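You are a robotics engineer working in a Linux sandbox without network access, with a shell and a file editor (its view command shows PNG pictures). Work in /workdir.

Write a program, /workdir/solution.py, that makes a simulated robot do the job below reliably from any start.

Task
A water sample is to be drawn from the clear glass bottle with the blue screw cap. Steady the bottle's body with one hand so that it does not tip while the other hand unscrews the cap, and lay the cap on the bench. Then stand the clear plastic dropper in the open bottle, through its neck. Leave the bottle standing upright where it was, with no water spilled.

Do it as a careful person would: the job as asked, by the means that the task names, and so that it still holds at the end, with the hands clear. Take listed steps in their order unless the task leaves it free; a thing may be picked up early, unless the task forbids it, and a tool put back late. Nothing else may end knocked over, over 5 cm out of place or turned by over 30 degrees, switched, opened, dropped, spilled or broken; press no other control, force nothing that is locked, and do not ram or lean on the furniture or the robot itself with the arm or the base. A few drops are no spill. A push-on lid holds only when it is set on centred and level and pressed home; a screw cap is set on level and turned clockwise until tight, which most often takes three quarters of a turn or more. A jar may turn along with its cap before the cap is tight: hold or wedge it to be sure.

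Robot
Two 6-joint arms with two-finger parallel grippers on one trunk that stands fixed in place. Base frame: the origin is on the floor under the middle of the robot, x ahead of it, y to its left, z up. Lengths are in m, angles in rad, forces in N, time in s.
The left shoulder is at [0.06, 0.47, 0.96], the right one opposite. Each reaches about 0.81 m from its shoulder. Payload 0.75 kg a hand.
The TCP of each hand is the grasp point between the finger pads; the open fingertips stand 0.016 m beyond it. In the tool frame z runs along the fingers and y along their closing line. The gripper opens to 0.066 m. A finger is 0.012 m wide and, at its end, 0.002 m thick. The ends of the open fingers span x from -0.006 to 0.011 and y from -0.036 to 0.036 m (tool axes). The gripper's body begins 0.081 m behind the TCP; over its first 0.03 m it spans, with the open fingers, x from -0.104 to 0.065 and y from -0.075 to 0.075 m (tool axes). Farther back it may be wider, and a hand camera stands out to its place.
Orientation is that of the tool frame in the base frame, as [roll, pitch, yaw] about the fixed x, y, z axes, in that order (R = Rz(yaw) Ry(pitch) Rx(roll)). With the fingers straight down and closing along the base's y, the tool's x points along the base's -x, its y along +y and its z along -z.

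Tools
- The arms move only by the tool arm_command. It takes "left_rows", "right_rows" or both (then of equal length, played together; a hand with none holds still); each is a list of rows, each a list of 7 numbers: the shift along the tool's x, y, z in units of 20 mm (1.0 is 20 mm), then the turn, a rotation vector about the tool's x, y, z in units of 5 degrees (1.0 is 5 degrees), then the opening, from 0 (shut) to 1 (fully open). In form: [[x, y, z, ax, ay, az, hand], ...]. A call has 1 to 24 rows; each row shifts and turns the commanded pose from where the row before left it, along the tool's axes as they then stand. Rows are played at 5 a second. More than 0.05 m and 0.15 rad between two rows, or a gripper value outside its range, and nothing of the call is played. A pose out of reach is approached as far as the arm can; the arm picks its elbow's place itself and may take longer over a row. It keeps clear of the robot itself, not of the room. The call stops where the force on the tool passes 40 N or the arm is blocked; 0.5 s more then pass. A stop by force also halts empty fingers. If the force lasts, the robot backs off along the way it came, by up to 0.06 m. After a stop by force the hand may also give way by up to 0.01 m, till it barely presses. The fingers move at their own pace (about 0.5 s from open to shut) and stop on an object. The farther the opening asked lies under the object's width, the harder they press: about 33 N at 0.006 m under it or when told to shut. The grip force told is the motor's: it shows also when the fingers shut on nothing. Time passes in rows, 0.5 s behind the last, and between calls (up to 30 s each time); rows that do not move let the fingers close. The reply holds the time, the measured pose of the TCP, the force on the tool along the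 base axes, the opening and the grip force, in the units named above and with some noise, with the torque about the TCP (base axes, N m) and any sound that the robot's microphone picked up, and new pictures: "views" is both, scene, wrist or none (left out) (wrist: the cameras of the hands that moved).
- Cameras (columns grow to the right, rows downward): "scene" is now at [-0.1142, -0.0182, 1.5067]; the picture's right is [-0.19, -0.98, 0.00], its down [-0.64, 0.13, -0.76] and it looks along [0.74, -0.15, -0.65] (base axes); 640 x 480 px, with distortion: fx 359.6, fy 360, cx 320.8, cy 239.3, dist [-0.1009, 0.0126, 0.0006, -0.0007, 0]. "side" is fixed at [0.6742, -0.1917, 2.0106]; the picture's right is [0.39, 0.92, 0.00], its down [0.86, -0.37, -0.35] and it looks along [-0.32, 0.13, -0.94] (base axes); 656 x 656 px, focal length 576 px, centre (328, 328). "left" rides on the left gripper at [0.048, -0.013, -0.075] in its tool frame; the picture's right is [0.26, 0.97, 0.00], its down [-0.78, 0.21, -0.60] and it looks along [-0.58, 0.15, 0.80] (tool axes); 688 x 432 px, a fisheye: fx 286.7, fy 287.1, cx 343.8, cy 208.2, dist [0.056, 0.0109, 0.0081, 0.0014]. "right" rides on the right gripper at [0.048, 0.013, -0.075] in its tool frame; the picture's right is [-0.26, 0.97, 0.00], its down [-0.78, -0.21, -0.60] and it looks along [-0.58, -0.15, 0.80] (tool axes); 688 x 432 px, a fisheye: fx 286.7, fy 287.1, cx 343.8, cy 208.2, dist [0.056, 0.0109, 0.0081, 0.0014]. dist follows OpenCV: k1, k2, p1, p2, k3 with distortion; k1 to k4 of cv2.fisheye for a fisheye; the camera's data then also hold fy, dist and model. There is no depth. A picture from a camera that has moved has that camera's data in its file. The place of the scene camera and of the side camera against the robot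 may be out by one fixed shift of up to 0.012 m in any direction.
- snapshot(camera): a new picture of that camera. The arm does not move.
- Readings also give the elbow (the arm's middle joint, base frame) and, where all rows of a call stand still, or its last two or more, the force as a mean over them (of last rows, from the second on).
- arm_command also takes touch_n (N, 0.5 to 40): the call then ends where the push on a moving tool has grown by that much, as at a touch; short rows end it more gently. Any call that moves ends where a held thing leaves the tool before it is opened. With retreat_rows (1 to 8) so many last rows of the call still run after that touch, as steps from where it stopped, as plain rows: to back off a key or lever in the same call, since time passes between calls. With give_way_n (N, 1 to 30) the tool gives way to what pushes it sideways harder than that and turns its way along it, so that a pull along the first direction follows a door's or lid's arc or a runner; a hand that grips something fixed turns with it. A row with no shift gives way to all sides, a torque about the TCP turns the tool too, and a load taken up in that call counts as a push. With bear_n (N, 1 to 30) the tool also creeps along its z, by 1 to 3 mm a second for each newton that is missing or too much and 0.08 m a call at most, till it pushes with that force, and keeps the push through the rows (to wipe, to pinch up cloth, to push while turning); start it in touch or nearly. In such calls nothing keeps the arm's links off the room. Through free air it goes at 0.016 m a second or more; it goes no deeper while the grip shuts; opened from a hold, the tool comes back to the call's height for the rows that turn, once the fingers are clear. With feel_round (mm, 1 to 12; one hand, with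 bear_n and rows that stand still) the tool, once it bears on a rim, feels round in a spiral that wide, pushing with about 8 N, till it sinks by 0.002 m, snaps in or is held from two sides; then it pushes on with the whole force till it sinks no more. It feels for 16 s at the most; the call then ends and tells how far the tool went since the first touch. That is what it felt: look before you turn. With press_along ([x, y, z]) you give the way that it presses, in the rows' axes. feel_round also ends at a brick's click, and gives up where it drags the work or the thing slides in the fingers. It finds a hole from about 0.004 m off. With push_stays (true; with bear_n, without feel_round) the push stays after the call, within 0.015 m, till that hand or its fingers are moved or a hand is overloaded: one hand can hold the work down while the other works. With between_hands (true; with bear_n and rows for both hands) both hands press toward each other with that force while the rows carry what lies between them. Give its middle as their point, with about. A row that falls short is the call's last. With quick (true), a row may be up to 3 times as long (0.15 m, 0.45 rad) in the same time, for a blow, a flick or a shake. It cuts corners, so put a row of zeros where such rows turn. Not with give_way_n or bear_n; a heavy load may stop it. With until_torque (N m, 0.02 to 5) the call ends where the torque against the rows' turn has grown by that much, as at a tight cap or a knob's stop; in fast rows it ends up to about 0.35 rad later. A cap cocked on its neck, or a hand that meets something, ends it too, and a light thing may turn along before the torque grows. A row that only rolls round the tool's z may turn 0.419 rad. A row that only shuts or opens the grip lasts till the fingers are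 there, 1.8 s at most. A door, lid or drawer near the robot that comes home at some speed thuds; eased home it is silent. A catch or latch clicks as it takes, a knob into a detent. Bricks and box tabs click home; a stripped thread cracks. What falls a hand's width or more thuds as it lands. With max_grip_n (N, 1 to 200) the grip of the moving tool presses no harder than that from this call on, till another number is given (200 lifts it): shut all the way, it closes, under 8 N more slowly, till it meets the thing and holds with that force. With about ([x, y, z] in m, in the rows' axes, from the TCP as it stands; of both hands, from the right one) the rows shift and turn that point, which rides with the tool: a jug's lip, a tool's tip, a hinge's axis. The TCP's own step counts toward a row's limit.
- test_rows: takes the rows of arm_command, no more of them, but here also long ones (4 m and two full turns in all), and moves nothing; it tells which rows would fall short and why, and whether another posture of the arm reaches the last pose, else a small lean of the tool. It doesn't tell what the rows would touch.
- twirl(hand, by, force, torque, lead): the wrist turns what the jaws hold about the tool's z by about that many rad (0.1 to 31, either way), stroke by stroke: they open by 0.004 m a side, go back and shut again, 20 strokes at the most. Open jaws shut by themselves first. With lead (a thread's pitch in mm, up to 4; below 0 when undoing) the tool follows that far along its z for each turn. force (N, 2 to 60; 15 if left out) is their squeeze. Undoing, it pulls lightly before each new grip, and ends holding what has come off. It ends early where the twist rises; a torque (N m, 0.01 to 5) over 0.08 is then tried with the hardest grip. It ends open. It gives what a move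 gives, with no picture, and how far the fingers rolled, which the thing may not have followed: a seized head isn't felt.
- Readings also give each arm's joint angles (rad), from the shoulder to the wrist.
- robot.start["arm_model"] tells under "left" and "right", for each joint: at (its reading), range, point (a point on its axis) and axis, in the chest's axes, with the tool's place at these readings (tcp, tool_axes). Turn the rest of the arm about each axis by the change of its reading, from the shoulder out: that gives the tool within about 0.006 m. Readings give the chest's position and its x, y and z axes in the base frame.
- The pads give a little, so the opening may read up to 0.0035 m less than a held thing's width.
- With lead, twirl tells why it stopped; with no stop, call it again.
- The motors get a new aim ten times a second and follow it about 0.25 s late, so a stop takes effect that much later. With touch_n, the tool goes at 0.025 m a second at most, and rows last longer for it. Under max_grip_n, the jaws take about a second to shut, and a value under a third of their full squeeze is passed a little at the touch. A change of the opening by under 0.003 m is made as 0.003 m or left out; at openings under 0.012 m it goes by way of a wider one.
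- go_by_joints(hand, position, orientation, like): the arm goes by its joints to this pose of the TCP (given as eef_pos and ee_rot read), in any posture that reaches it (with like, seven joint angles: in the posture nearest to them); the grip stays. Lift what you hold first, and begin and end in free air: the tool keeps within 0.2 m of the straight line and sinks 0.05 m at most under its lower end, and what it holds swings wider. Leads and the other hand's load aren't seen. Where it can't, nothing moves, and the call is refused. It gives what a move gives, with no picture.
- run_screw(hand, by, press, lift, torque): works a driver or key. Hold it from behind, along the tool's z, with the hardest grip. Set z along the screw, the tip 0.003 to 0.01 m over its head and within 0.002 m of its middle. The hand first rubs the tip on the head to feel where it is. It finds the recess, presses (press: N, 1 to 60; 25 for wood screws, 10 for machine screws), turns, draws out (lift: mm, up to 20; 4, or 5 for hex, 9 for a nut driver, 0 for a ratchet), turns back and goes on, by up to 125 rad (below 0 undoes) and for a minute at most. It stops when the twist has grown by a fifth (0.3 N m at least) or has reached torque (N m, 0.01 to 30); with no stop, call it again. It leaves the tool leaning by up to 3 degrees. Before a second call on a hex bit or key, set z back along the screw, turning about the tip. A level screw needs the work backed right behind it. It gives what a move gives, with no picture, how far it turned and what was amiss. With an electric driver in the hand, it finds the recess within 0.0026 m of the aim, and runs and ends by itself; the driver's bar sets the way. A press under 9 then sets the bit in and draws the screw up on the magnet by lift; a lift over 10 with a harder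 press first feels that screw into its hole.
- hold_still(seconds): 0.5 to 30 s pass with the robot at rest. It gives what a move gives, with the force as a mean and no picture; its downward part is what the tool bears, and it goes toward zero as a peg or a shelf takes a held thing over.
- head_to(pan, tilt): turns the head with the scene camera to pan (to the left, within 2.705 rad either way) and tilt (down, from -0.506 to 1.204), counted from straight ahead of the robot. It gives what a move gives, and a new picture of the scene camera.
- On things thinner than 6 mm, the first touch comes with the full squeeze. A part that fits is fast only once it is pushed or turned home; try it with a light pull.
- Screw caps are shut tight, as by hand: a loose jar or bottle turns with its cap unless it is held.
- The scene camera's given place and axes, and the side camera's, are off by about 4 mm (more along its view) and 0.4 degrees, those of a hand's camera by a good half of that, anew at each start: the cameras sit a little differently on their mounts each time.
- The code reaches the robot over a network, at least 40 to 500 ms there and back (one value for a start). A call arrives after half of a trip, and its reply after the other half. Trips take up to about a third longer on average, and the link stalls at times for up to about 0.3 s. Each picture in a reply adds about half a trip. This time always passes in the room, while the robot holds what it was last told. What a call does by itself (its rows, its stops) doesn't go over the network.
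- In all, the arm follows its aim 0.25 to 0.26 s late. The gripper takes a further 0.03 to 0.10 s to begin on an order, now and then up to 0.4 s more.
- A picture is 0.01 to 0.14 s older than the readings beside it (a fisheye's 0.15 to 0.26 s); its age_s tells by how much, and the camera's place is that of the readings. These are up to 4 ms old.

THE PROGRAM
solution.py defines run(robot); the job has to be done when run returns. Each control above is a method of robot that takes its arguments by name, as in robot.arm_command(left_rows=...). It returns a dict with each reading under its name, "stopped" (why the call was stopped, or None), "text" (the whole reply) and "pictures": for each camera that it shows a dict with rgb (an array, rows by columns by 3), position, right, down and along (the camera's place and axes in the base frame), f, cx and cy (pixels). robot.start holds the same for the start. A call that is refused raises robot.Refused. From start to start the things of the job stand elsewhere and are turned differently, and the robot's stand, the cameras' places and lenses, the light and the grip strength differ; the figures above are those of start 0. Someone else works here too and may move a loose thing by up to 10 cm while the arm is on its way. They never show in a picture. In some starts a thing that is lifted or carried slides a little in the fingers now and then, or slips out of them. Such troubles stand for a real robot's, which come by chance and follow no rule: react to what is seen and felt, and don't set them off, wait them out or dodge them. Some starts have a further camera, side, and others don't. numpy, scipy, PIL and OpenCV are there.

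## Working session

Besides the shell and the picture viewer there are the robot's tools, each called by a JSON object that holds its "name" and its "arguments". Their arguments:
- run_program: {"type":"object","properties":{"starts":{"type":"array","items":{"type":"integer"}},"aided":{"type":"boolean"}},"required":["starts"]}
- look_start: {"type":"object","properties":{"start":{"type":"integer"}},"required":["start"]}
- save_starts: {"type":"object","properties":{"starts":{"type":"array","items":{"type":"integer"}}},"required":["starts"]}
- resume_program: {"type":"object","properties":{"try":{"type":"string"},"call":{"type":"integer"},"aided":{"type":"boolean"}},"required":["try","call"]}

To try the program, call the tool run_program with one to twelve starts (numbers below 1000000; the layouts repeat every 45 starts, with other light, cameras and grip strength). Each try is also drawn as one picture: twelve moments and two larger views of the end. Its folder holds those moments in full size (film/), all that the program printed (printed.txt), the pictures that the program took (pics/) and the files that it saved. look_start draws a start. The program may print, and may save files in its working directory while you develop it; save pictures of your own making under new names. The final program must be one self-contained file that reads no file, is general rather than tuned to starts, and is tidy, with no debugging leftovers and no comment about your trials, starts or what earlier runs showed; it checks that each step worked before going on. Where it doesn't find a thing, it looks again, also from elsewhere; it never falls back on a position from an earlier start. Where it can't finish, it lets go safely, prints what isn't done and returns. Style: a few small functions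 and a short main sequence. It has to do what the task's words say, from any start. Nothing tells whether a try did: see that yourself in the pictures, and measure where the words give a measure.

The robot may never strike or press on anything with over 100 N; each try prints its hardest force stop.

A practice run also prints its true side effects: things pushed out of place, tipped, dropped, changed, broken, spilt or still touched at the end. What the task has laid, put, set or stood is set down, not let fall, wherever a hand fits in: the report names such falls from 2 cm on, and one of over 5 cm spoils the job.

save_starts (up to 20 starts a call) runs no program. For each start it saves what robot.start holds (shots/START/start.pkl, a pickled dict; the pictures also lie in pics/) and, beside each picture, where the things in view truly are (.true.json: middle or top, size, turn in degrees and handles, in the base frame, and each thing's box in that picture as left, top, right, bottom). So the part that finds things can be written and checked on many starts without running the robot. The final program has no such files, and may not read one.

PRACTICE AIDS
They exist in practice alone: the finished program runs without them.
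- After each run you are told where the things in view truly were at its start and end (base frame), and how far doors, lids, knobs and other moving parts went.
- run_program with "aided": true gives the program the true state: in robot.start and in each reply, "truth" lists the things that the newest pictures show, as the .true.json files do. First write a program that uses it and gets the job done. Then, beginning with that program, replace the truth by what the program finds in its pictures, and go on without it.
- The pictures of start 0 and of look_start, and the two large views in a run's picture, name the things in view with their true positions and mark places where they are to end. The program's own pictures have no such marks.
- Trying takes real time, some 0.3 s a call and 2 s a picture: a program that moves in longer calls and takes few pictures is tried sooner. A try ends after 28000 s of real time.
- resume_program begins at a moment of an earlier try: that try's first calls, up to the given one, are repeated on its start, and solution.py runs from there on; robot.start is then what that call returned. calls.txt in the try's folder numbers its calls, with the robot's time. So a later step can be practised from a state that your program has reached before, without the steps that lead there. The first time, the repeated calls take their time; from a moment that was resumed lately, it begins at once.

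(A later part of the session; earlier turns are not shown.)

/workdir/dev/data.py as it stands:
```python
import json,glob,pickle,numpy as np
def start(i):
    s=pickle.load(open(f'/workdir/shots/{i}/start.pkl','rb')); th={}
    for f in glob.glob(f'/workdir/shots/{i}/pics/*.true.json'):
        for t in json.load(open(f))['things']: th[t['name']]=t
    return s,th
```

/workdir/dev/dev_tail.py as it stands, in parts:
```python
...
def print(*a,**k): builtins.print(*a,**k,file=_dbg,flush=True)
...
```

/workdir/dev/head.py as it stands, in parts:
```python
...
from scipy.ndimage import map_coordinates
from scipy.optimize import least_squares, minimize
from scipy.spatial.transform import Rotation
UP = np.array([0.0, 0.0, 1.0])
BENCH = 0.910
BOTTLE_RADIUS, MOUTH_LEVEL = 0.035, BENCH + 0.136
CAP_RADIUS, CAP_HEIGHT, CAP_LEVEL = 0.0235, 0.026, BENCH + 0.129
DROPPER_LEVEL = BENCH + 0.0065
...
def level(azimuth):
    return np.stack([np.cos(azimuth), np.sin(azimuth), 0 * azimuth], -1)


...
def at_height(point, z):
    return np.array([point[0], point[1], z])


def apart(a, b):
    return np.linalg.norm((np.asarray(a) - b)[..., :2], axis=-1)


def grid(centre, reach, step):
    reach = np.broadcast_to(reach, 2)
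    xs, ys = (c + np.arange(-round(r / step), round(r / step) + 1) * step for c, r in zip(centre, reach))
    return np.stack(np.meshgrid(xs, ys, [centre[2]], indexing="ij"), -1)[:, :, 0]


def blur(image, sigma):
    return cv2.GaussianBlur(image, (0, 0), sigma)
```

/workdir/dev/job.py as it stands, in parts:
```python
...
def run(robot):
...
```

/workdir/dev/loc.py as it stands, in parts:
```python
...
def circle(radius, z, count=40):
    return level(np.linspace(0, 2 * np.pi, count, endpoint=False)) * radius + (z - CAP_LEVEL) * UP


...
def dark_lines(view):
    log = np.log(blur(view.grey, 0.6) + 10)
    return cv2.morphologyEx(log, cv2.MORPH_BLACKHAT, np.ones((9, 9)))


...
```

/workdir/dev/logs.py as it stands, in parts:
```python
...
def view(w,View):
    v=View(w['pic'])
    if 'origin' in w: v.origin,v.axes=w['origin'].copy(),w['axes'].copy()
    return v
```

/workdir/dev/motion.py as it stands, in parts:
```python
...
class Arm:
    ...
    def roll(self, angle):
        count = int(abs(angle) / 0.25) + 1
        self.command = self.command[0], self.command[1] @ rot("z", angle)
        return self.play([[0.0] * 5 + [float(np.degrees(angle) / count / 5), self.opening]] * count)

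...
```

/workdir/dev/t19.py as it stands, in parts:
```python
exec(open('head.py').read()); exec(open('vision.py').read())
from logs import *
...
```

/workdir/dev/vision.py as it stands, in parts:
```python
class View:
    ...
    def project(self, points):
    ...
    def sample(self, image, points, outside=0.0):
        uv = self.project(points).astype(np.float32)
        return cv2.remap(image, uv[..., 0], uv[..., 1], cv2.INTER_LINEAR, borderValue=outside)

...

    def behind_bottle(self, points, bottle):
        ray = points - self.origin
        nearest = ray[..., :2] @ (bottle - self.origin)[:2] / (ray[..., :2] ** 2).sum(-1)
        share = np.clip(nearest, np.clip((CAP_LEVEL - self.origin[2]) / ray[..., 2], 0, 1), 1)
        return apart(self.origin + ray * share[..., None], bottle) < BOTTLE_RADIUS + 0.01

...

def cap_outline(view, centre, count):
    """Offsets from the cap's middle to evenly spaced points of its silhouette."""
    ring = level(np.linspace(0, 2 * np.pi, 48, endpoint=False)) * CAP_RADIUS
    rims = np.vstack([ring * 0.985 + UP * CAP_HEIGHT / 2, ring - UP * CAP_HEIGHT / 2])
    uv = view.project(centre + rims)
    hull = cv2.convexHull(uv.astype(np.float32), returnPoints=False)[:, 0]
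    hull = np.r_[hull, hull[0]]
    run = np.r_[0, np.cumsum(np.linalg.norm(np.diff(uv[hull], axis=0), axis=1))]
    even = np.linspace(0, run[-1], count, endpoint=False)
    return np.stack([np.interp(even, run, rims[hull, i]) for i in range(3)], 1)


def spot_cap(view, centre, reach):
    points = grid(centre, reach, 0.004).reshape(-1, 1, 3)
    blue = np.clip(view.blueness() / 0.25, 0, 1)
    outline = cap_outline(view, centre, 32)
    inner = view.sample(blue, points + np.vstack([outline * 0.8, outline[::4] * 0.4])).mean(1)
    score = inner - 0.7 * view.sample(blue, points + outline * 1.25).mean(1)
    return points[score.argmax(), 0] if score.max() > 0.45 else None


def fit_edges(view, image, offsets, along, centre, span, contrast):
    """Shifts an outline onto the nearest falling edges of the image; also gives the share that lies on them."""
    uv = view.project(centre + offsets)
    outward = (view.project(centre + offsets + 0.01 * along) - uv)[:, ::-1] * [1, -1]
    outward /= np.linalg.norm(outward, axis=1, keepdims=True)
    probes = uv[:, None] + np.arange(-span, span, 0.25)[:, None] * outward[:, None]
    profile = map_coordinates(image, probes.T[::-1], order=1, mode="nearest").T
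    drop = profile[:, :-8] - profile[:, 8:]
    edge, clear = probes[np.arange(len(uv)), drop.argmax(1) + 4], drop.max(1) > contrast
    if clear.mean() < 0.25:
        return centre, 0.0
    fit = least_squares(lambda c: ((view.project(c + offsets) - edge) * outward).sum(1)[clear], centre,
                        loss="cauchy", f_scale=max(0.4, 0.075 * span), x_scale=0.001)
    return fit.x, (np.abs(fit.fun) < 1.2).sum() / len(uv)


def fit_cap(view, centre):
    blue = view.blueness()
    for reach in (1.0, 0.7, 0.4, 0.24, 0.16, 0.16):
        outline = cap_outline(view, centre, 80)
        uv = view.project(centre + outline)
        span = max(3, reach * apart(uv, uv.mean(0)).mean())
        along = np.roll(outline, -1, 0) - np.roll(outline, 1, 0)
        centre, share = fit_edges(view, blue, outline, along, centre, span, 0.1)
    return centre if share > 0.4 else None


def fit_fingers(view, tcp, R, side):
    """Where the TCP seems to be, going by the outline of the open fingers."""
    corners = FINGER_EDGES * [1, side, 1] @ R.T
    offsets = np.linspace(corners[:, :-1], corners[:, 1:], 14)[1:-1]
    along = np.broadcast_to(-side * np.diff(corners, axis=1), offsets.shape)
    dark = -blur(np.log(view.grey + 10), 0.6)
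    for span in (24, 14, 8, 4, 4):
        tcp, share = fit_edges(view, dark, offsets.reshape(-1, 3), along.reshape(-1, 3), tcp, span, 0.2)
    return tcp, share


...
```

View /workdir/v/a.jpg

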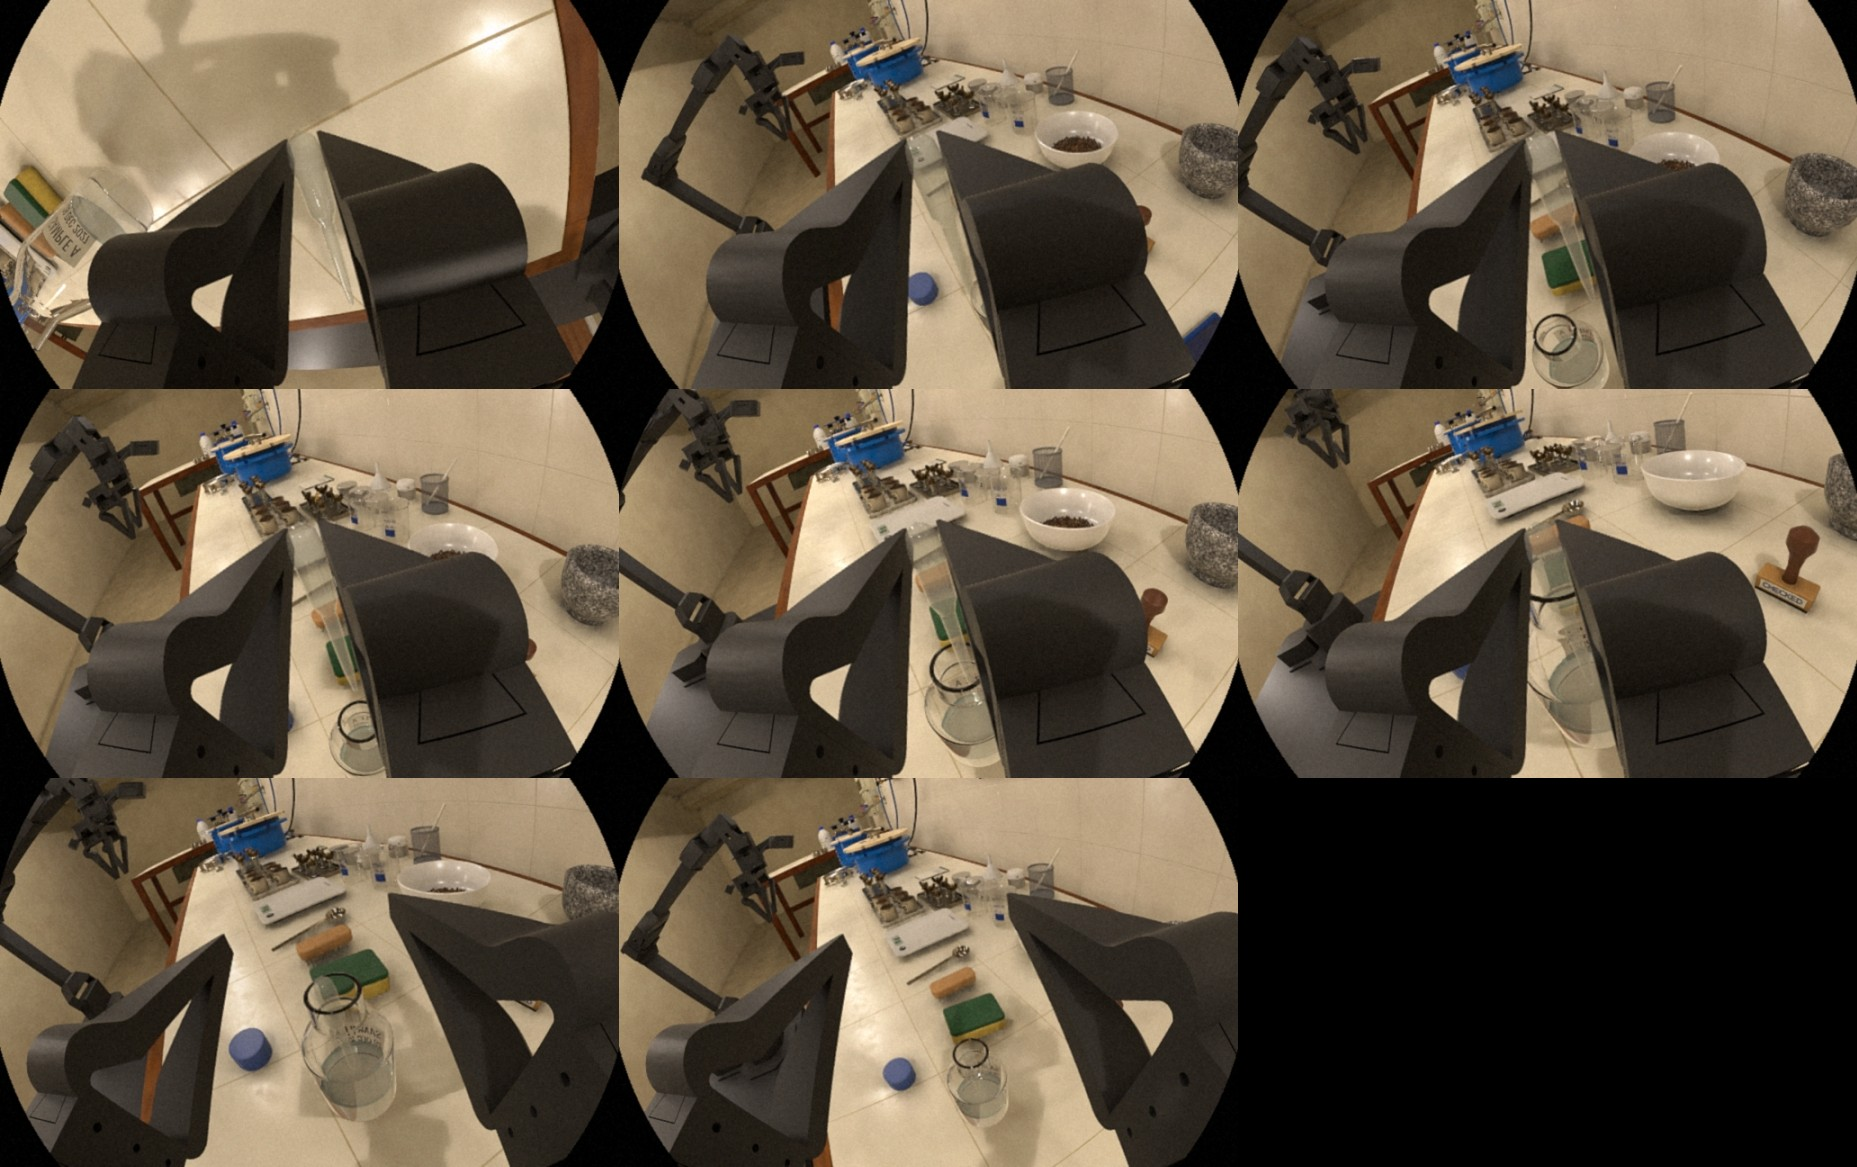

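```bash
cd /workdir; for r in 010_start3 010_start8; do cat runs/$r/dbg.txt | cut -c1-200 | grep -v finger | head -62; echo; done
```

```text
   dropper score 0.59
[2]   dropper (array([ 0.322, -0.256,  0.916]), 39) dropper [0.324, -0.253, 0.917] yaw 37.0 tilt 0;
[3] l travel [0.351 0.068 1.11 ]  w 0.066 F [-8 11 -4] b [  1 -24   5  -9  -6   2] t 6.6
      dq [-1. 24. -5.  9.  6. -2.]
[4]   bottle [ 0.446 -0.082  1.039] mount [-0.043  0.814  0.796] shift -1.7 twist [-1.1  0.4  1. ] lab bottle [0.442, -0.071, 0.978] yaw -7.0 tilt 0;
[5] l mv [0.381 0.009 1.05 ] err [-0.3  1.5 -0.2] [ 0.2  0.2 -0. ] w 0.066 F [0 0 6] b [ -1 -20   3  -1 -13  -7] t 9.0
[6]   bottle [ 0.446 -0.08   1.039] mount [-0.043  0.814  0.796] shift -0.9 twist [-0.7  0.6 -0. ] lab bottle [0.442, -0.071, 0.978] yaw -7.0 tilt 0;
[7] l mv [ 0.412 -0.03   1.026] err [-0.   1.1  0.1] [ 0.1 -0.2  0. ] w 0.066 F [-9 10  2] b [ -2 -18  -1  -2 -10  -9] t 11.2
[8]   bottle [ 0.449 -0.078  1.039] mount [0.887 1.428 0.176] shift -0.9 twist [-0.1  1.1 -1. ] lab bottle [0.442, -0.071, 0.978] yaw -7.0 tilt 0;
[10] l mv [ 0.446 -0.074  1.025] err [-0.  -0.9 -0.7] [ 0.1 -0.1 -0.1] w 0.066 F [ 2 -4 -8] b [  1 -25   1   6  -4 -12] t 15.0
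[11] l mv [ 0.447 -0.072  1.026] err [1.  1.2 0.4] [ 0.  -0.1  0.1] w 0.066 F [  9 -12  -7] b [  1 -25   1   6  -4 -12] t 16.2
[12]   l grip 0.000 -> 0.0417
z 1.026 lab bottle [0.443, -0.07, 0.978] yaw -8.0 tilt 1; cap [0.443, -0.07, 1.039] yaw -8.0 tilt 1;
[13] l holder [ 0.446 -0.072  1.027]  w 0.0417 F [  9 -15   1] b [  1 -25   1   6  -4 -12] t 17.6
[14]   l grip 1.000 -> 0.0657
[15] l mv [ 0.446 -0.073  1.022] err [-0.2  0.9  1.8] [ 0.  -0.3 -0.1] w 0.0657 F [ 1 -1  6] b [  1 -25   1   6  -4 -12] t 20.6
[16]   l grip 0.000 -> 0.045
z 1.020 lab bottle [0.442, -0.071, 0.978] yaw -8.0 tilt 0; cap [0.442, -0.071, 1.039] yaw -8.0 tilt 0;
[17] l holder [ 0.445 -0.073  1.022]  w 0.045 F [0 0 5] b [  1 -25   1   6  -4 -12] t 22.0
[18]   l grip 1.000 -> 0.0659
[19] l mv [ 0.445 -0.074  1.016] err [-0.7 -0.1  1.2] [-0.  -0.  -0.2] w 0.0659 F [-1 -1  5] b [  1 -25   1   6  -4 -12] t 25.7
[20]   l grip 0.000 -> 0.0512
z 1.015 lab bottle [0.442, -0.071, 0.978] yaw -8.0 tilt 0; cap [0.442, -0.071, 1.039] yaw -8.0 tilt 0;
[21] l holder [ 0.446 -0.074  1.016]  w 0.0512 F [0 1 5] b [  1 -25   1   6  -4 -12] t 27.1
[22]   l grip 1.000 -> 0.066
[23] l mv [ 0.445 -0.074  1.009] err [-0.9 -0.6  0.7] [ 0.1 -0.2 -0.4] w 0.066 F [ 2 -2  2] b [  1 -25   1   6  -4 -12] t 31.1
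[24]   l grip 0.000 -> 0.0595
z 1.008 lab bottle [0.442, -0.071, 0.978] yaw -7.0 tilt 0; cap [0.442, -0.071, 1.039] yaw -7.0 tilt 0;
[25] l holder [ 0.446 -0.074  1.009]  w 0.0595 F [ 2 -2  3] b [  1 -25   1   6  -4 -12] t 32.4
[26] l mv [ 0.448 -0.072  1.025] err [1.8 1.2 4.9] [-0.2 -0.1  0.1] w 0.0417 F [ 2 -2 -7] b [  1 -25   1   6  -4 -12] t 34.8
lift lab bottle [0.443, -0.068, 0.978] yaw -8.0 tilt 0; cap [0.444, -0.068, 1.039] yaw -8.0 tilt 0;
[27] l holder [ 0.448 -0.072  1.025]  w 0.0417 F [ 2 -2 -7] b [  1 -25   1   6  -4 -12] t 34.8
[28] l mv [ 0.363 -0.092  1.025] err [4.9 3.4 5.2] [-0.3 -1.   0.1] w 0.0417 F [  8 -11  -6] b [  1 -25   1   6  -4 -12] t 39.2
carried lab bottle [0.36, -0.087, 0.978] yaw -16.0 tilt 1; cap [0.359, -0.087, 1.039] yaw -16.0 tilt 1;
[29] l holder [ 0.363 -0.092  1.025]  w 0.0417 F [  8 -11  -6] b [  1 -25   1   6  -4 -12] t 39.2
[30] l mv [ 0.363 -0.091  1.025] err [ 0.3  1.  17.3] [-1.6 -0.9  0.2] w 0.0416 F [ 1  1 12] b [  1 -25   1   6  -4 -12] t 41.5
down lab bottle [0.36, -0.086, 0.978] yaw -16.0 tilt 1; cap [0.359, -0.086, 1.039] yaw -16.0 tilt 1;
[31] l holder [ 0.363 -0.091  1.025]  w 0.0416 F [ 1  1 12] b [  1 -25   1   6  -4 -12] t 41.5
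[32]   l grip 1.000 -> 0.0656
[33] l mv [ 0.362 -0.092  1.007] err [-1.1  0.4  2.8] [-0.3 -0.3 -0.5] w 0.0657 F [ 1 -2  5] b [  1 -25   1   6  -4 -12] t 46.1
[34]   l grip 0.000 -> 0.0608
regrip lab bottle [0.359, -0.087, 0.978] yaw -16.0 tilt 0; cap [0.359, -0.087, 1.039] yaw -16.0 tilt 0;
[35] l holder [ 0.362 -0.092  1.008]  w 0.0608 F [-1  2  4] b [  1 -25   1   6  -4 -12] t 47.5
[36] r travel [ 0.32  -0.15   1.121]  w 0.066 F [-11 -15 -10] b [ -5  -6 -21   6   8  -6] t 51.4
      dq [ 5.  6. 21. -6. -8.  6.]
[37]   bottle [ 0.362 -0.078  1.039] mount [-2.186 -0.141  2.049] shift 5.1 twist [ 2.3  0.5 -0. ] lab bottle [0.359, -0.087, 0.978] yaw -16.0 tilt 0;
[39] r mv [ 0.361 -0.078  1.083] err [-0.5 -0.2 -1.9] [-0.1  0.3 -0.2] w 0.066 F [21 26 14] b [ -1 -31  13   6  -8  -1] t 54.4
[40]   bottle [ 0.359 -0.079  1.039] mount [-2.234 -0.034  2.953] shift 4.1 twist [2.5 0.6 0.3] lab bottle [0.359, -0.087, 0.978] yaw -16.0 tilt 0;
[43] r mv [ 0.361 -0.079  1.086] err [1.4 0.8 0.8] [ 0.6 -0.5 -0.3] w 0.066 F [-10 -12  -5] b [ -5 -12  -5   9   1  -1] t 63.1
[44]   bottle [ 0.359 -0.08   1.039] mount [-2.234 -0.034  2.953] shift 2.8 twist [2.2 0.5 0. ] lab bottle [0.359, -0.088, 0.978] yaw -16.0 tilt 0;
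[47] r mv [ 0.359 -0.078  1.046] err [-0.1  1.3  0.3] [ 0.3 -0.   0.2] w 0.066 F [ 1  1 -5] b [ -4 -18  -5   8  -4   1] t 67.2
[48]   r grip 0.000 -> 0.0452
gripped lab bottle [0.359, -0.088, 0.978] yaw -16.0 tilt 0; cap [0.359, -0.088, 1.039] yaw -16.0 tilt 0;
[49] l holder [ 0.362 -0.092  1.008]  w 0.0606 F [1 0 5] b [  1 -25   1   6  -4 -12] t 68.5
[50] r twister [ 0.358 -0.078  1.047]  w 0.0452 F [-4 -5 -7] b [ -4 -18  -5   8  -4   1] t 69.8
   Tt [0.15, -0.06, -0.09]
turned lab bottle [0.36, -0.087, 0.978] yaw -15.0 tilt 0; cap [0.36, -0.087, 1.039] yaw 15.0 tilt 0;
[51] l holder [ 0.363 -0.091  1.008]  w 0.0603 F [0 1 4] b [  1 -25   1   6  -4 -12] t 69.8
[52] r twister [ 0.359 -0.079  1.048]  w 0.0452 F [-5 -8 -8] b [ -4 -18  -5   8  -4   1] t 71.1
   Tt [0.01, 0.02, -0.1]
turned lab bottle [0.361, -0.086, 0.978] yaw -15.0 tilt 0; cap [0.361, -0.086, 1.039] yaw 47.0 tilt 0;
[53] l holder [ 0.364 -0.091  1.009]  w 0.0602 F [0 1 6] b [  1 -25   1   6  -4 -12] t 71.1

   dropper score 0.55
[2]   dropper (array([0.382, 0.084, 0.916]), 51) dropper [0.376, 0.081, 0.917] yaw 50.0 tilt 0;
[3] l travel [0.402 0.186 1.112]  w 0.0659 F [-1  1  5] b [  9 -17   0 -15  -7  15] t 6.7
      dq [ -9.  17.  -0.  20.   7. -18.]
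[4]   bottle [0.529 0.067 1.039] mount [-1.851  0.064 -0.046] shift 6.9 twist [0.7 0.9 0.2] lab bottle [0.521, 0.074, 0.978] yaw 135.0 tilt 0;
[6] l mv [0.447 0.139 1.05 ] err [1.6 0.7 0.3] [ 0.5 -0.5  0. ] w 0.0659 F [-9 10 -2] b [  1 -14  -1 -15 -10  15] t 10.6
[7]   bottle [0.523 0.068 1.039] mount [-1.851  0.064 -0.046] shift 0.0 twist [0.3 0.9 0.3] lab bottle [0.521, 0.074, 0.978] yaw 135.0 tilt 0;
[9] l mv [0.478 0.108 1.024] err [ 0.7  1.  -2.2] [ 0.3  0.1 -0.1] w 0.0659 F [ 1 -3  4] b [ -2 -13   0  -8  -7  -4] t 14.3
[10]   bottle [0.524 0.069 1.039] mount [-1.069 -0.1   -0.836] shift 0.0 twist [-0.   0.5  0.8] lab bottle [0.521, 0.074, 0.978] yaw 135.0 tilt 0;
[12] l mv [0.521 0.073 1.026] err [1.3 1.  0. ] [0.2 0.5 0.3] w 0.0659 F [ -1  -1 -10] b [ -1 -19   0  -7 -13  -6] t 18.3
[13] l mv [0.52  0.071 1.025] err [-0.1 -0.8 -0.6] [-0.2  0.1 -0. ] w 0.0659 F [ 0 -1  6] b [ -1 -19   0  -7 -13  -6] t 19.6
[14]   l grip 0.000 -> 0.0445
z 1.026 lab bottle [0.521, 0.074, 0.978] yaw 136.0 tilt 0; cap [0.521, 0.074, 1.039] yaw 136.0 tilt 0;
[15] l holder [0.52  0.072 1.028]  w 0.0445 F [-4  4  3] b [ -1 -19   0  -7 -13  -6] t 21.0
[16]   l grip 1.000 -> 0.0659
[17] l mv [0.52  0.073 1.02 ] err [ 0.2  0.7 -0.1] [-0.4  0.1  0.1] w 0.0659 F [ 2 -3  7] b [ -1 -19   0  -7 -13  -6] t 25.1
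[18]   l grip 0.000 -> 0.053
z 1.020 lab bottle [0.521, 0.074, 0.978] yaw 136.0 tilt 0; cap [0.521, 0.074, 1.039] yaw 136.0 tilt 0;
[19] l holder [0.519 0.072 1.02 ]  w 0.053 F [ 0 -2  6] b [ -1 -19   0  -7 -13  -6] t 26.5
[20]   l grip 1.000 -> 0.0659
[21] l mv [0.519 0.072 1.016] err [-0.4  0.1  1.2] [-0.2 -0.5 -0.1] w 0.0659 F [ 2 -2  6] b [ -1 -19   0  -7 -13  -6] t 29.9
[22]   l grip 0.000 -> 0.0573
z 1.015 lab bottle [0.521, 0.074, 0.978] yaw 136.0 tilt 0; cap [0.521, 0.074, 1.039] yaw 136.0 tilt 0;
[23] l holder [0.519 0.072 1.016]  w 0.0573 F [ 3 -1  6] b [ -1 -19   0  -7 -13  -6] t 31.4
[24]   l grip 1.000 -> 0.0659
[25] l mv [0.52  0.073 1.011] err [0.4 0.9 3.1] [-0.5 -0.3  0.2] w 0.0659 F [ 0 -1  8] b [ -1 -19   0  -7 -13  -6] t 35.0
[26]   l grip 0.000 -> 0.062
z 1.008 lab bottle [0.522, 0.074, 0.978] yaw 136.0 tilt 0; cap [0.522, 0.075, 1.039] yaw 136.0 tilt 0;
[27] l holder [0.52  0.073 1.012]  w 0.062 F [-2 -2  4] b [ -1 -19   0  -7 -13  -6] t 36.5
[28] l mv [0.519 0.071 1.02 ] err [-0.4 -1.6 -0.5] [ 0.1 -0.2  0.1] w 0.0538 F [ 3  0 -7] b [ -1 -19   0  -7 -13  -6] t 39.0
lift lab bottle [0.52, 0.073, 0.978] yaw 137.0 tilt 0; cap [0.521, 0.073, 1.039] yaw 137.0 tilt 0;
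[29] l holder [0.519 0.071 1.02 ]  w 0.0538 F [ 3  0 -7] b [ -1 -19   0  -7 -13  -6] t 39.0
[31] l mv [ 0.405 -0.132  1.029] err [7.3 3.9 9.2] [-0.7 -0.8  0.7] w 0.0449 F [-8 19  5] b [ -1 -19   0  -7 -13  -6] t 49.0
carried lab bottle [0.407, -0.127, 0.979] yaw 120.0 tilt 2; cap [0.406, -0.13, 1.04] yaw 119.0 tilt 2;
[32] l holder [ 0.405 -0.132  1.029]  w 0.0449 F [-8 19  5] b [ -1 -19   0  -7 -13  -6] t 49.0
[33] l mv [ 0.407 -0.131  1.029] err [ 1.7  1.  21.3] [-2.2 -1.2  0.5] w 0.0441 F [ 3 -3 14] b [ -1 -19   0  -7 -13  -6] t 51.9
down lab bottle [0.408, -0.127, 0.979] yaw 120.0 tilt 1; cap [0.408, -0.128, 1.039] yaw 120.0 tilt 1;
[34] l holder [ 0.407 -0.131  1.029]  w 0.0441 F [ 3 -3 14] b [ -1 -19   0  -7 -13  -6] t 51.9
[35]   l grip 1.000 -> 0.0659
[36] l mv [ 0.406 -0.131  1.003] err [ 1.7  1.  -0.9] [-3.5 -2.2  0.8] w 0.0659 F [0 1 4] b [ -1 -19   0  -7 -13  -6] t 56.9
[37]   l grip 0.000 -> 0.0655
regrip lab bottle [0.407, -0.126, 0.978] yaw 120.0 tilt 0; cap [0.407, -0.126, 1.039] yaw 120.0 tilt 0;
[38] l holder [ 0.406 -0.131  1.003]  w 0.0655 F [ 2 -2  4] b [ -1 -19   0  -7 -13  -6] t 58.4
[39] r travel [ 0.356 -0.181  1.124]  w 0.0659 F [-12 -13 -12] b [-10 -15   1   7  -2  -4] t 62.1
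      dq [10. 15. -1. -7.  2.  4.]
[40]   bottle [ 0.403 -0.113  1.039] mount [-0.153  1.848  0.604] shift 4.9 twist [2.2 2.  3.7] lab bottle [0.407, -0.125, 0.978] yaw 120.0 tilt 0;
[42] r mv [ 0.404 -0.113  1.085] err [ 1.2 -0.   0.4] [-0.  -0.  -0.3] w 0.0659 F [-21 -23 -16] b [-10 -16   0  13  -6 -10] t 65.1
[43]   bottle [ 0.398 -0.117  1.039] mount [-0.153  1.848  0.604] shift 1.7 twist [1.8 2.6 3.8] lab bottle [0.407, -0.125, 0.978] yaw 120.0 tilt 0;
[46] r mv [ 0.4   -0.116  1.084] err [ 1.4  0.9 -1. ] [ 0.2  0.1 -0. ] w 0.0659 F [15 16  7] b [  1 -33  22   3 -10   5] t 74.2
NOT SEEN
[49] r mv [ 0.399 -0.116  1.044] err [ 0.8  0.2 -1.5] [-0.1 -0.2  0.3] w 0.0659 F [-17 -18 -12] b [ -6 -29  17  12  -5   2] t 77.4
[50]   r grip 0.000 -> 0.0456
gripped lab bottle [0.407, -0.125, 0.978] yaw 120.0 tilt 0; cap [0.407, -0.125, 1.039] yaw 120.0 tilt 0;
[51] l holder [ 0.407 -0.13   1.003]  w 0.0655 F [-2  5  4] b [ -1 -19   0  -7 -13  -6] t 78.9
[52] r twister [ 0.397 -0.116  1.045]  w 0.0456 F [0 2 8] b [ -6 -29  17  12  -5   2] t 80.4
   Tt [0.01, 0.04, -0.12]
turned lab bottle [0.407, -0.125, 0.978] yaw 120.0 tilt 0; cap [0.408, -0.125, 1.039] yaw 150.0 tilt 0;
[53] l holder [ 0.407 -0.13   1.003]  w 0.0655 F [-2  5  4] b [ -1 -19   0  -7 -13  -6] t 80.4
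[54] r twister [ 0.397 -0.117  1.045]  w 0.0456 F [ 9 12 18] b [ -6 -29  17  12  -5   2] t 81.8
   Tt [-0.66, 0.93, -0.11]
turned lab bottle [0.408, -0.125, 0.978] yaw 120.0 tilt 0; cap [0.408, -0.125, 1.039] yaw -179.0 tilt 0;
[55] l holder [ 0.408 -0.13   1.003]  w 0.0655 F [-2  4  5] b [ -1 -19   0  -7 -13  -6] t 81.8
```

```bash
cd /workdir/dev; cp vision.py vision_v2.py; cp job.py job_v2.py; cp plan.py plan_v2.py
python3 - <<'E'
import re
s=open('vision.py').read()
# drop the old cap fit, merge the locator
a=s.index('def spot_cap'); b=s.index('def fit_edges')
new='''def circle(radius, z):
    return level(np.linspace(0, 2 * np.pi, 40, endpoint=False)) * radius + (z - CAP_LEVEL) * UP


def cap_marks(view, centre):
    """Weighted outlines, each with an image that falls off across it."""
    return [(1.0, View.blueness, cap_outline(view, centre))]


def water_marks(view, centre):
    slope = (view.origin[2] - WATER_LEVEL) / apart(view.origin, centre)
    return [(0.5, View.tint, circle(WATER_RADIUS, WATER_LEVEL)[::-1])] if 0.2 < slope < 2 else []


def capped_marks(view, centre):
    return cap_marks(view, centre) + water_marks(view, centre)


def open_marks(view, centre):
    rims = circle(RIM_RADIUS + 0.002, MOUTH_LEVEL)[::-1], circle(RIM_RADIUS - 0.002, MOUTH_LEVEL)
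    return [(0.5, View.dark_lines, rim) for rim in rims] + water_marks(view, centre)


def outward(view, points, along):
    normals = (view.project(points + 0.01 * along) - view.project(points))[:, ::-1] * [1, -1]
    return normals / np.linalg.norm(normals, axis=1, keepdims=True)


def locate(view, marks, guess, reach):
    """The place near the guess where the marks fit best, and how well."""
    scale, centre = view.focal[0] / np.linalg.norm(guess - view.origin), guess
    for reach, step, rise in ((reach, 0.004, 2), (0.006, 0.0015, 3), (0.0015, 0.0005, 3)):
        points = grid(centre, reach, step).reshape(-1, 1, 3) + np.arange(-rise, rise + 1)[:, None] * step * UP
        points, score, total = points.reshape(-1, 3), 0, 0
        for weight, image, outline in marks(view, centre):
            slopes = view.slopes(image(view), max(0.8, 0.5 * step * scale))
            normals = outward(view, centre + outline, np.roll(outline, -1, 0) - np.roll(outline, 1, 0))
            fits = [(view.sample(slopes, part[:, None] + outline) * normals).sum(2).mean(1)
                    for part in np.array_split(points, len(points) // 20000 + 1)]
            score, total = score - weight * np.concatenate(fits), total + weight
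        best = (score / total - 0.05 * ((points[:, 2] - guess[2]) / 0.012) ** 2).argmax()
        centre = points[best]
    return centre, score[best] / total


'''
s=s[:a]+new+s[b:]
a=s.index('def fit_cap'); b=s.index('def fit_fingers'); s=s[:a]+s[b:]
s=s.replace('def cap_outline(view, centre, count):','def cap_outline(view, centre):').replace('even = np.linspace(0, run[-1], count, endpoint=False)','even = np.linspace(0, run[-1], 48, endpoint=False)')
s=s.replace('''    uv = view.project(centre + offsets)
    outward = (view.project(centre + offsets + 0.01 * along) - uv)[:, ::-1] * [1, -1]
    outward /= np.linalg.norm(outward, axis=1, keepdims=True)
    probes = uv[:, None] + np.arange(-span, span, 0.25)[:, None] * outward[:, None]
''','''    uv, normals = view.project(centre + offsets), outward(view, centre + offsets, along)
    probes = uv[:, None] + np.arange(-span, span, 0.25)[:, None] * normals[:, None]
''').replace('- edge) * outward).sum(1)','- edge) * normals).sum(1)')
s=s.replace('''    def behind_bottle''','''    def dark_lines(self):
        return 0.3 * cv2.morphologyEx(np.log(blur(self.grey, 0.6) + 10), cv2.MORPH_BLACKHAT, np.ones((9, 9)))

    def slopes(self, image, sigma):
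        """Which way the image rises, wherever it clearly does, away from the robot's black parts."""
        slopes = np.stack(np.gradient(blur(image, sigma))[::-1], -1)
        free = 1 - cv2.dilate(self.black, np.ones((7, 7)))
        return (slopes * (free / (np.linalg.norm(slopes, axis=2) + 0.01 / sigma))[..., None]).astype(np.float32)

    def behind_bottle''')
open('vision.py','w').write(s)
h=open('head.py').read()
h=h.replace(', minimize','').replace("CAP_RADIUS, CAP_HEIGHT,","RIM_RADIUS, WATER_RADIUS, WATER_LEVEL = 0.017, 0.0325, BENCH + 0.032\nCAP_RADIUS, CAP_HEIGHT,")
open('head.py','w').write(h)
E
cat > t20.py <<'E'
exec(open('head.py').read()); exec(open('vision.py').read())
from data import *
import time
np.set_printoptions(precision=1,suppress=True,linewidth=200)
for i in list(range(48)):
    s,th=start(i); v=View(s['pictures']['scene']); t=time.time()
    c,sc=locate(v,capped_marks,np.array([0.52,0,CAP_LEVEL]),[0.24,0.36]); t=time.time()-t
    c2,sc2=locate(v,cap_marks,np.array([0.45,0,BENCH+0.013]),[0.25,0.45])
    c3,sc3=locate(v,open_marks,np.array([0.52,0,CAP_LEVEL]),[0.24,0.36])
    print(i,(c-at_height(th['lab bottle']['centre'],CAP_LEVEL))*1e3,'%.2f t %.1f'%(sc,t),'| cap on bench',c2*100,'%.2f'%sc2,'| open',(c3-c)*1e3,'%.2f'%sc3)
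E
python3 t20.py
```

```text
0 [12.   8.5 -1. ] 0.78 t 1.5 | cap on bench [ 67.8 -18.7  92.5] 0.65 | open [ 19.  289.5   1. ] 0.28
1 [13.5  2.5 -0.5] 0.79 t 1.4 | cap on bench [67.3  5.2 92.7] 0.80 | open [160.    2.5   2.5] 0.26
2 [18.  -8.5 -1. ] 0.78 t 1.6 | cap on bench [ 69.  -24.6  92.5] 0.65 | open [142.  -29.    1.5] 0.29
3 [ 7.5  3.  -0.5] 0.78 t 1.9 | cap on bench [58.7 -8.4 92.5] 0.83 | open [117.5 -11.    0.5] 0.26
4 [10.5  4.  -1. ] 0.81 t 1.5 | cap on bench [63.  14.  92.7] 0.77 | open [135.   26.5   3. ] 0.27
5 [20.  -3.5  1. ] 0.68 t 1.4 | cap on bench [ 69.  -19.9  92.5] 0.70 | open [163.5 -30.5  -2.5] 0.24
6 [21. -2. -1.] 0.68 t 1.8 | cap on bench [66.4 -4.5 92.5] 0.75 | open [ 93.  266.5   3. ] 0.25
7 [ 4.  -7.5 -0.5] 0.80 t 1.6 | cap on bench [54.2  0.5 92.5] 0.83 | open [115.5   4.5   1.5] 0.27
8 [16.   8.  -1.5] 0.78 t 1.7 | cap on bench [69.4  9.4 92.5] 0.85 | open [131.5  11.    2. ] 0.28
9 [30.5  2.   0. ] 0.76 t 1.6 | cap on bench [ 70.3 -20.2  92.2] 0.80 | open [  5.  313.5   0. ] 0.25
10 [ 0.5  6.  -0.5] 0.79 t 1.6 | cap on bench [58.7 -3.6 92.5] 0.85 | open [173.5 220.    2.5] 0.28
11 [ 6.5 11.  -1. ] 0.81 t 1.3 | cap on bench [63.2  4.2 92.6] 0.53 | open [137.  -21.5   0.5] 0.30
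12 [15.  -4.5 -1. ] 0.72 t 1.7 | cap on bench [ 64.3 -27.   92.6] 0.77 | open [107.5 351.    3.5] 0.24
13 [17.   5.5  0. ] 0.79 t 1.6 | cap on bench [67.7  4.  92.7] 0.80 | open [ 76.  250.5  -0.5] 0.29
14 [-2.  1.  0.] 0.79 t 1.7 | cap on bench [ 56.3 -14.7  92.7] 0.78 | open [158.5 344.    0. ] 0.26
15 [ 8.  11.  -0.5] 0.78 t 1.7 | cap on bench [57.2 -5.8 92.5] 0.85 | open [112. -10.   1.] 0.28
16 [15.  10.   0.5] 0.72 t 1.8 | cap on bench [63.1 25.4 92.4] 0.46 | open [150.5  -8.5  -3.5] 0.28
17 [18.   8.  -0.5] 0.66 t 1.7 | cap on bench [ 70.5 -16.7  93.2] 0.64 | open [ 84.5 329.5  -0.5] 0.26
18 [ 3.  -9.5 -2. ] 0.70 t 1.6 | cap on bench [70.5 -6.  93.1] 0.65 | open [129.5   3.    4.5] 0.26
19 [ 8.  -2.5 -1. ] 0.71 t 1.2 | cap on bench [ 66.2 -10.4  92.3] 0.80 | open [122.  -22.5   2.5] 0.24
20 [31.5 -4.  -0.5] 0.81 t 1.2 | cap on bench [ 69.9 -11.3  92.2] 0.66 | open [-25.  157.    3.5] 0.26
21 [ 4.5  5.5 -0.5] 0.80 t 1.2 | cap on bench [ 68.5 -32.9  92.3] 0.62 | open [133.  -18.5   0.5] 0.26
22 [  2.  -12.5   0. ] 0.78 t 1.5 | cap on bench [ 67.3 -11.8  92.2] 0.65 | open [144.5  13.5   1. ] 0.30
23 [20.5  4.5  0.5] 0.78 t 1.6 | cap on bench [55.   3.4 92.6] 0.78 | open [111.5   8.5   1.5] 0.29
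24 [-4.5  5.  -0.5] 0.77 t 1.6 | cap on bench [66.   8.7 92.5] 0.83 | open [140.   13.    0.5] 0.26
25 [16.  -0.5 -0.5] 0.73 t 1.5 | cap on bench [ 63.2 -12.9  92.5] 0.79 | open [117.5 -25.    2. ] 0.27
26 [ 14. -14.  -1.] 0.78 t 1.6 | cap on bench [ 68.1 -31.4  92.2] 0.63 | open [147.5 -23.    3.5] 0.30
27 [13.5  3.5 -0.5] 0.79 t 1.7 | cap on bench [ 68.4 -10.2  92.3] 0.65 | open [150.   26.5   0.5] 0.24
28 [ 10. -10.  -1.] 0.80 t 1.8 | cap on bench [ 67.5 -40.6  92.3] 0.61 | open [-47.5 193.   -2. ] 0.24
29 [ 8.5 -0.5 -1. ] 0.81 t 1.6 | cap on bench [ 56.7 -24.9  92.6] 0.82 | open [105.  -35.5   3.5] 0.32
30 [15.5  9.  -0.5] 0.78 t 1.8 | cap on bench [67.8 -1.1 92.6] 0.82 | open [132.5  -1.5   1.5] 0.24
31 [16.  4. -2.] 0.74 t 1.9 | cap on bench [64.7 23.9 92.5] 0.55 | open [  6.5 332.5   1.5] 0.27
32 [31.  -2.  -0.5] 0.76 t 1.8 | cap on bench [66.  13.4 92.6] 0.53 | open [154.5  -4.5   2.5] 0.26
33 [11.   0.5  1. ] 0.75 t 1.9 | cap on bench [59.9 10.8 92.6] 0.80 | open [123.   25.5   1. ] 0.28
34 [29.   1.  -1.5] 0.77 t 1.8 | cap on bench [ 70.1 -24.9  92.2] 0.66 | open [127.  -27.5  -1. ] 0.25
35 [10.  -1.5 -2.5] 0.66 t 1.9 | cap on bench [65.5 -8.1 92.5] 0.75 | open [ 85.5 244.    2. ] 0.26
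36 [28.5 17.   0.5] 0.79 t 2.1 | cap on bench [65.8 45.6 92.7] 0.52 | open [  40. -128.   -2.] 0.21
37 [20.  -2.5 -1. ] 0.78 t 2.1 | cap on bench [65.  -4.  92.4] 0.84 | open [125.5  -5.5   2. ] 0.28
38 [ 3.5 -1.5 -0.5] 0.77 t 1.8 | cap on bench [ 67.5 -10.9  92.2] 0.66 | open [-52.  123.5   1.5] 0.25
39 [9.5 8.5 0. ] 0.77 t 1.7 | cap on bench [64.1 44.9 92.5] 0.52 | open [150.5  17.    1. ] 0.26
40 [33.5 -0.5 -0.5] 0.76 t 1.7 | cap on bench [ 70.5 -12.8  92.9] 0.80 | open [ 64.  291.5   1. ] 0.25
41 [26.   3.  -1.5] 0.78 t 1.7 | cap on bench [ 70.1 -23.2  92.3] 0.66 | open [143.5 -27.    6. ] 0.30
42 [26.   6.  -0.5] 0.80 t 1.5 | cap on bench [70.3 -1.8 92.5] 0.82 | open [ 77.  108.5   0.5] 0.27
43 [20.  -8.5 -0.5] 0.76 t 1.8 | cap on bench [ 69.7 -19.6  92.3] 0.65 | open [139.5 -13.5   1. ] 0.25
44 [23.   1.5 -0.5] 0.80 t 1.8 | cap on bench [69.6 -9.4 92.5] 0.68 | open [141.5  27.    1. ] 0.25
45 [10.   6.5 -1.5] 0.77 t 1.7 | cap on bench [ 67.8 -18.8  92.3] 0.76 | open [153.  -21.5   3. ] 0.25
46 [19.5 -2.  -0.5] 0.80 t 1.7 | cap on bench [67.3  4.9 92.5] 0.81 | open [131.    8.5   0. ] 0.27
47 [ 6.  1. -1.] 0.79 t 1.7 | cap on bench [ 68.1 -23.5  92.3] 0.67 | open [138.  -21.5   1. ] 0.26
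```

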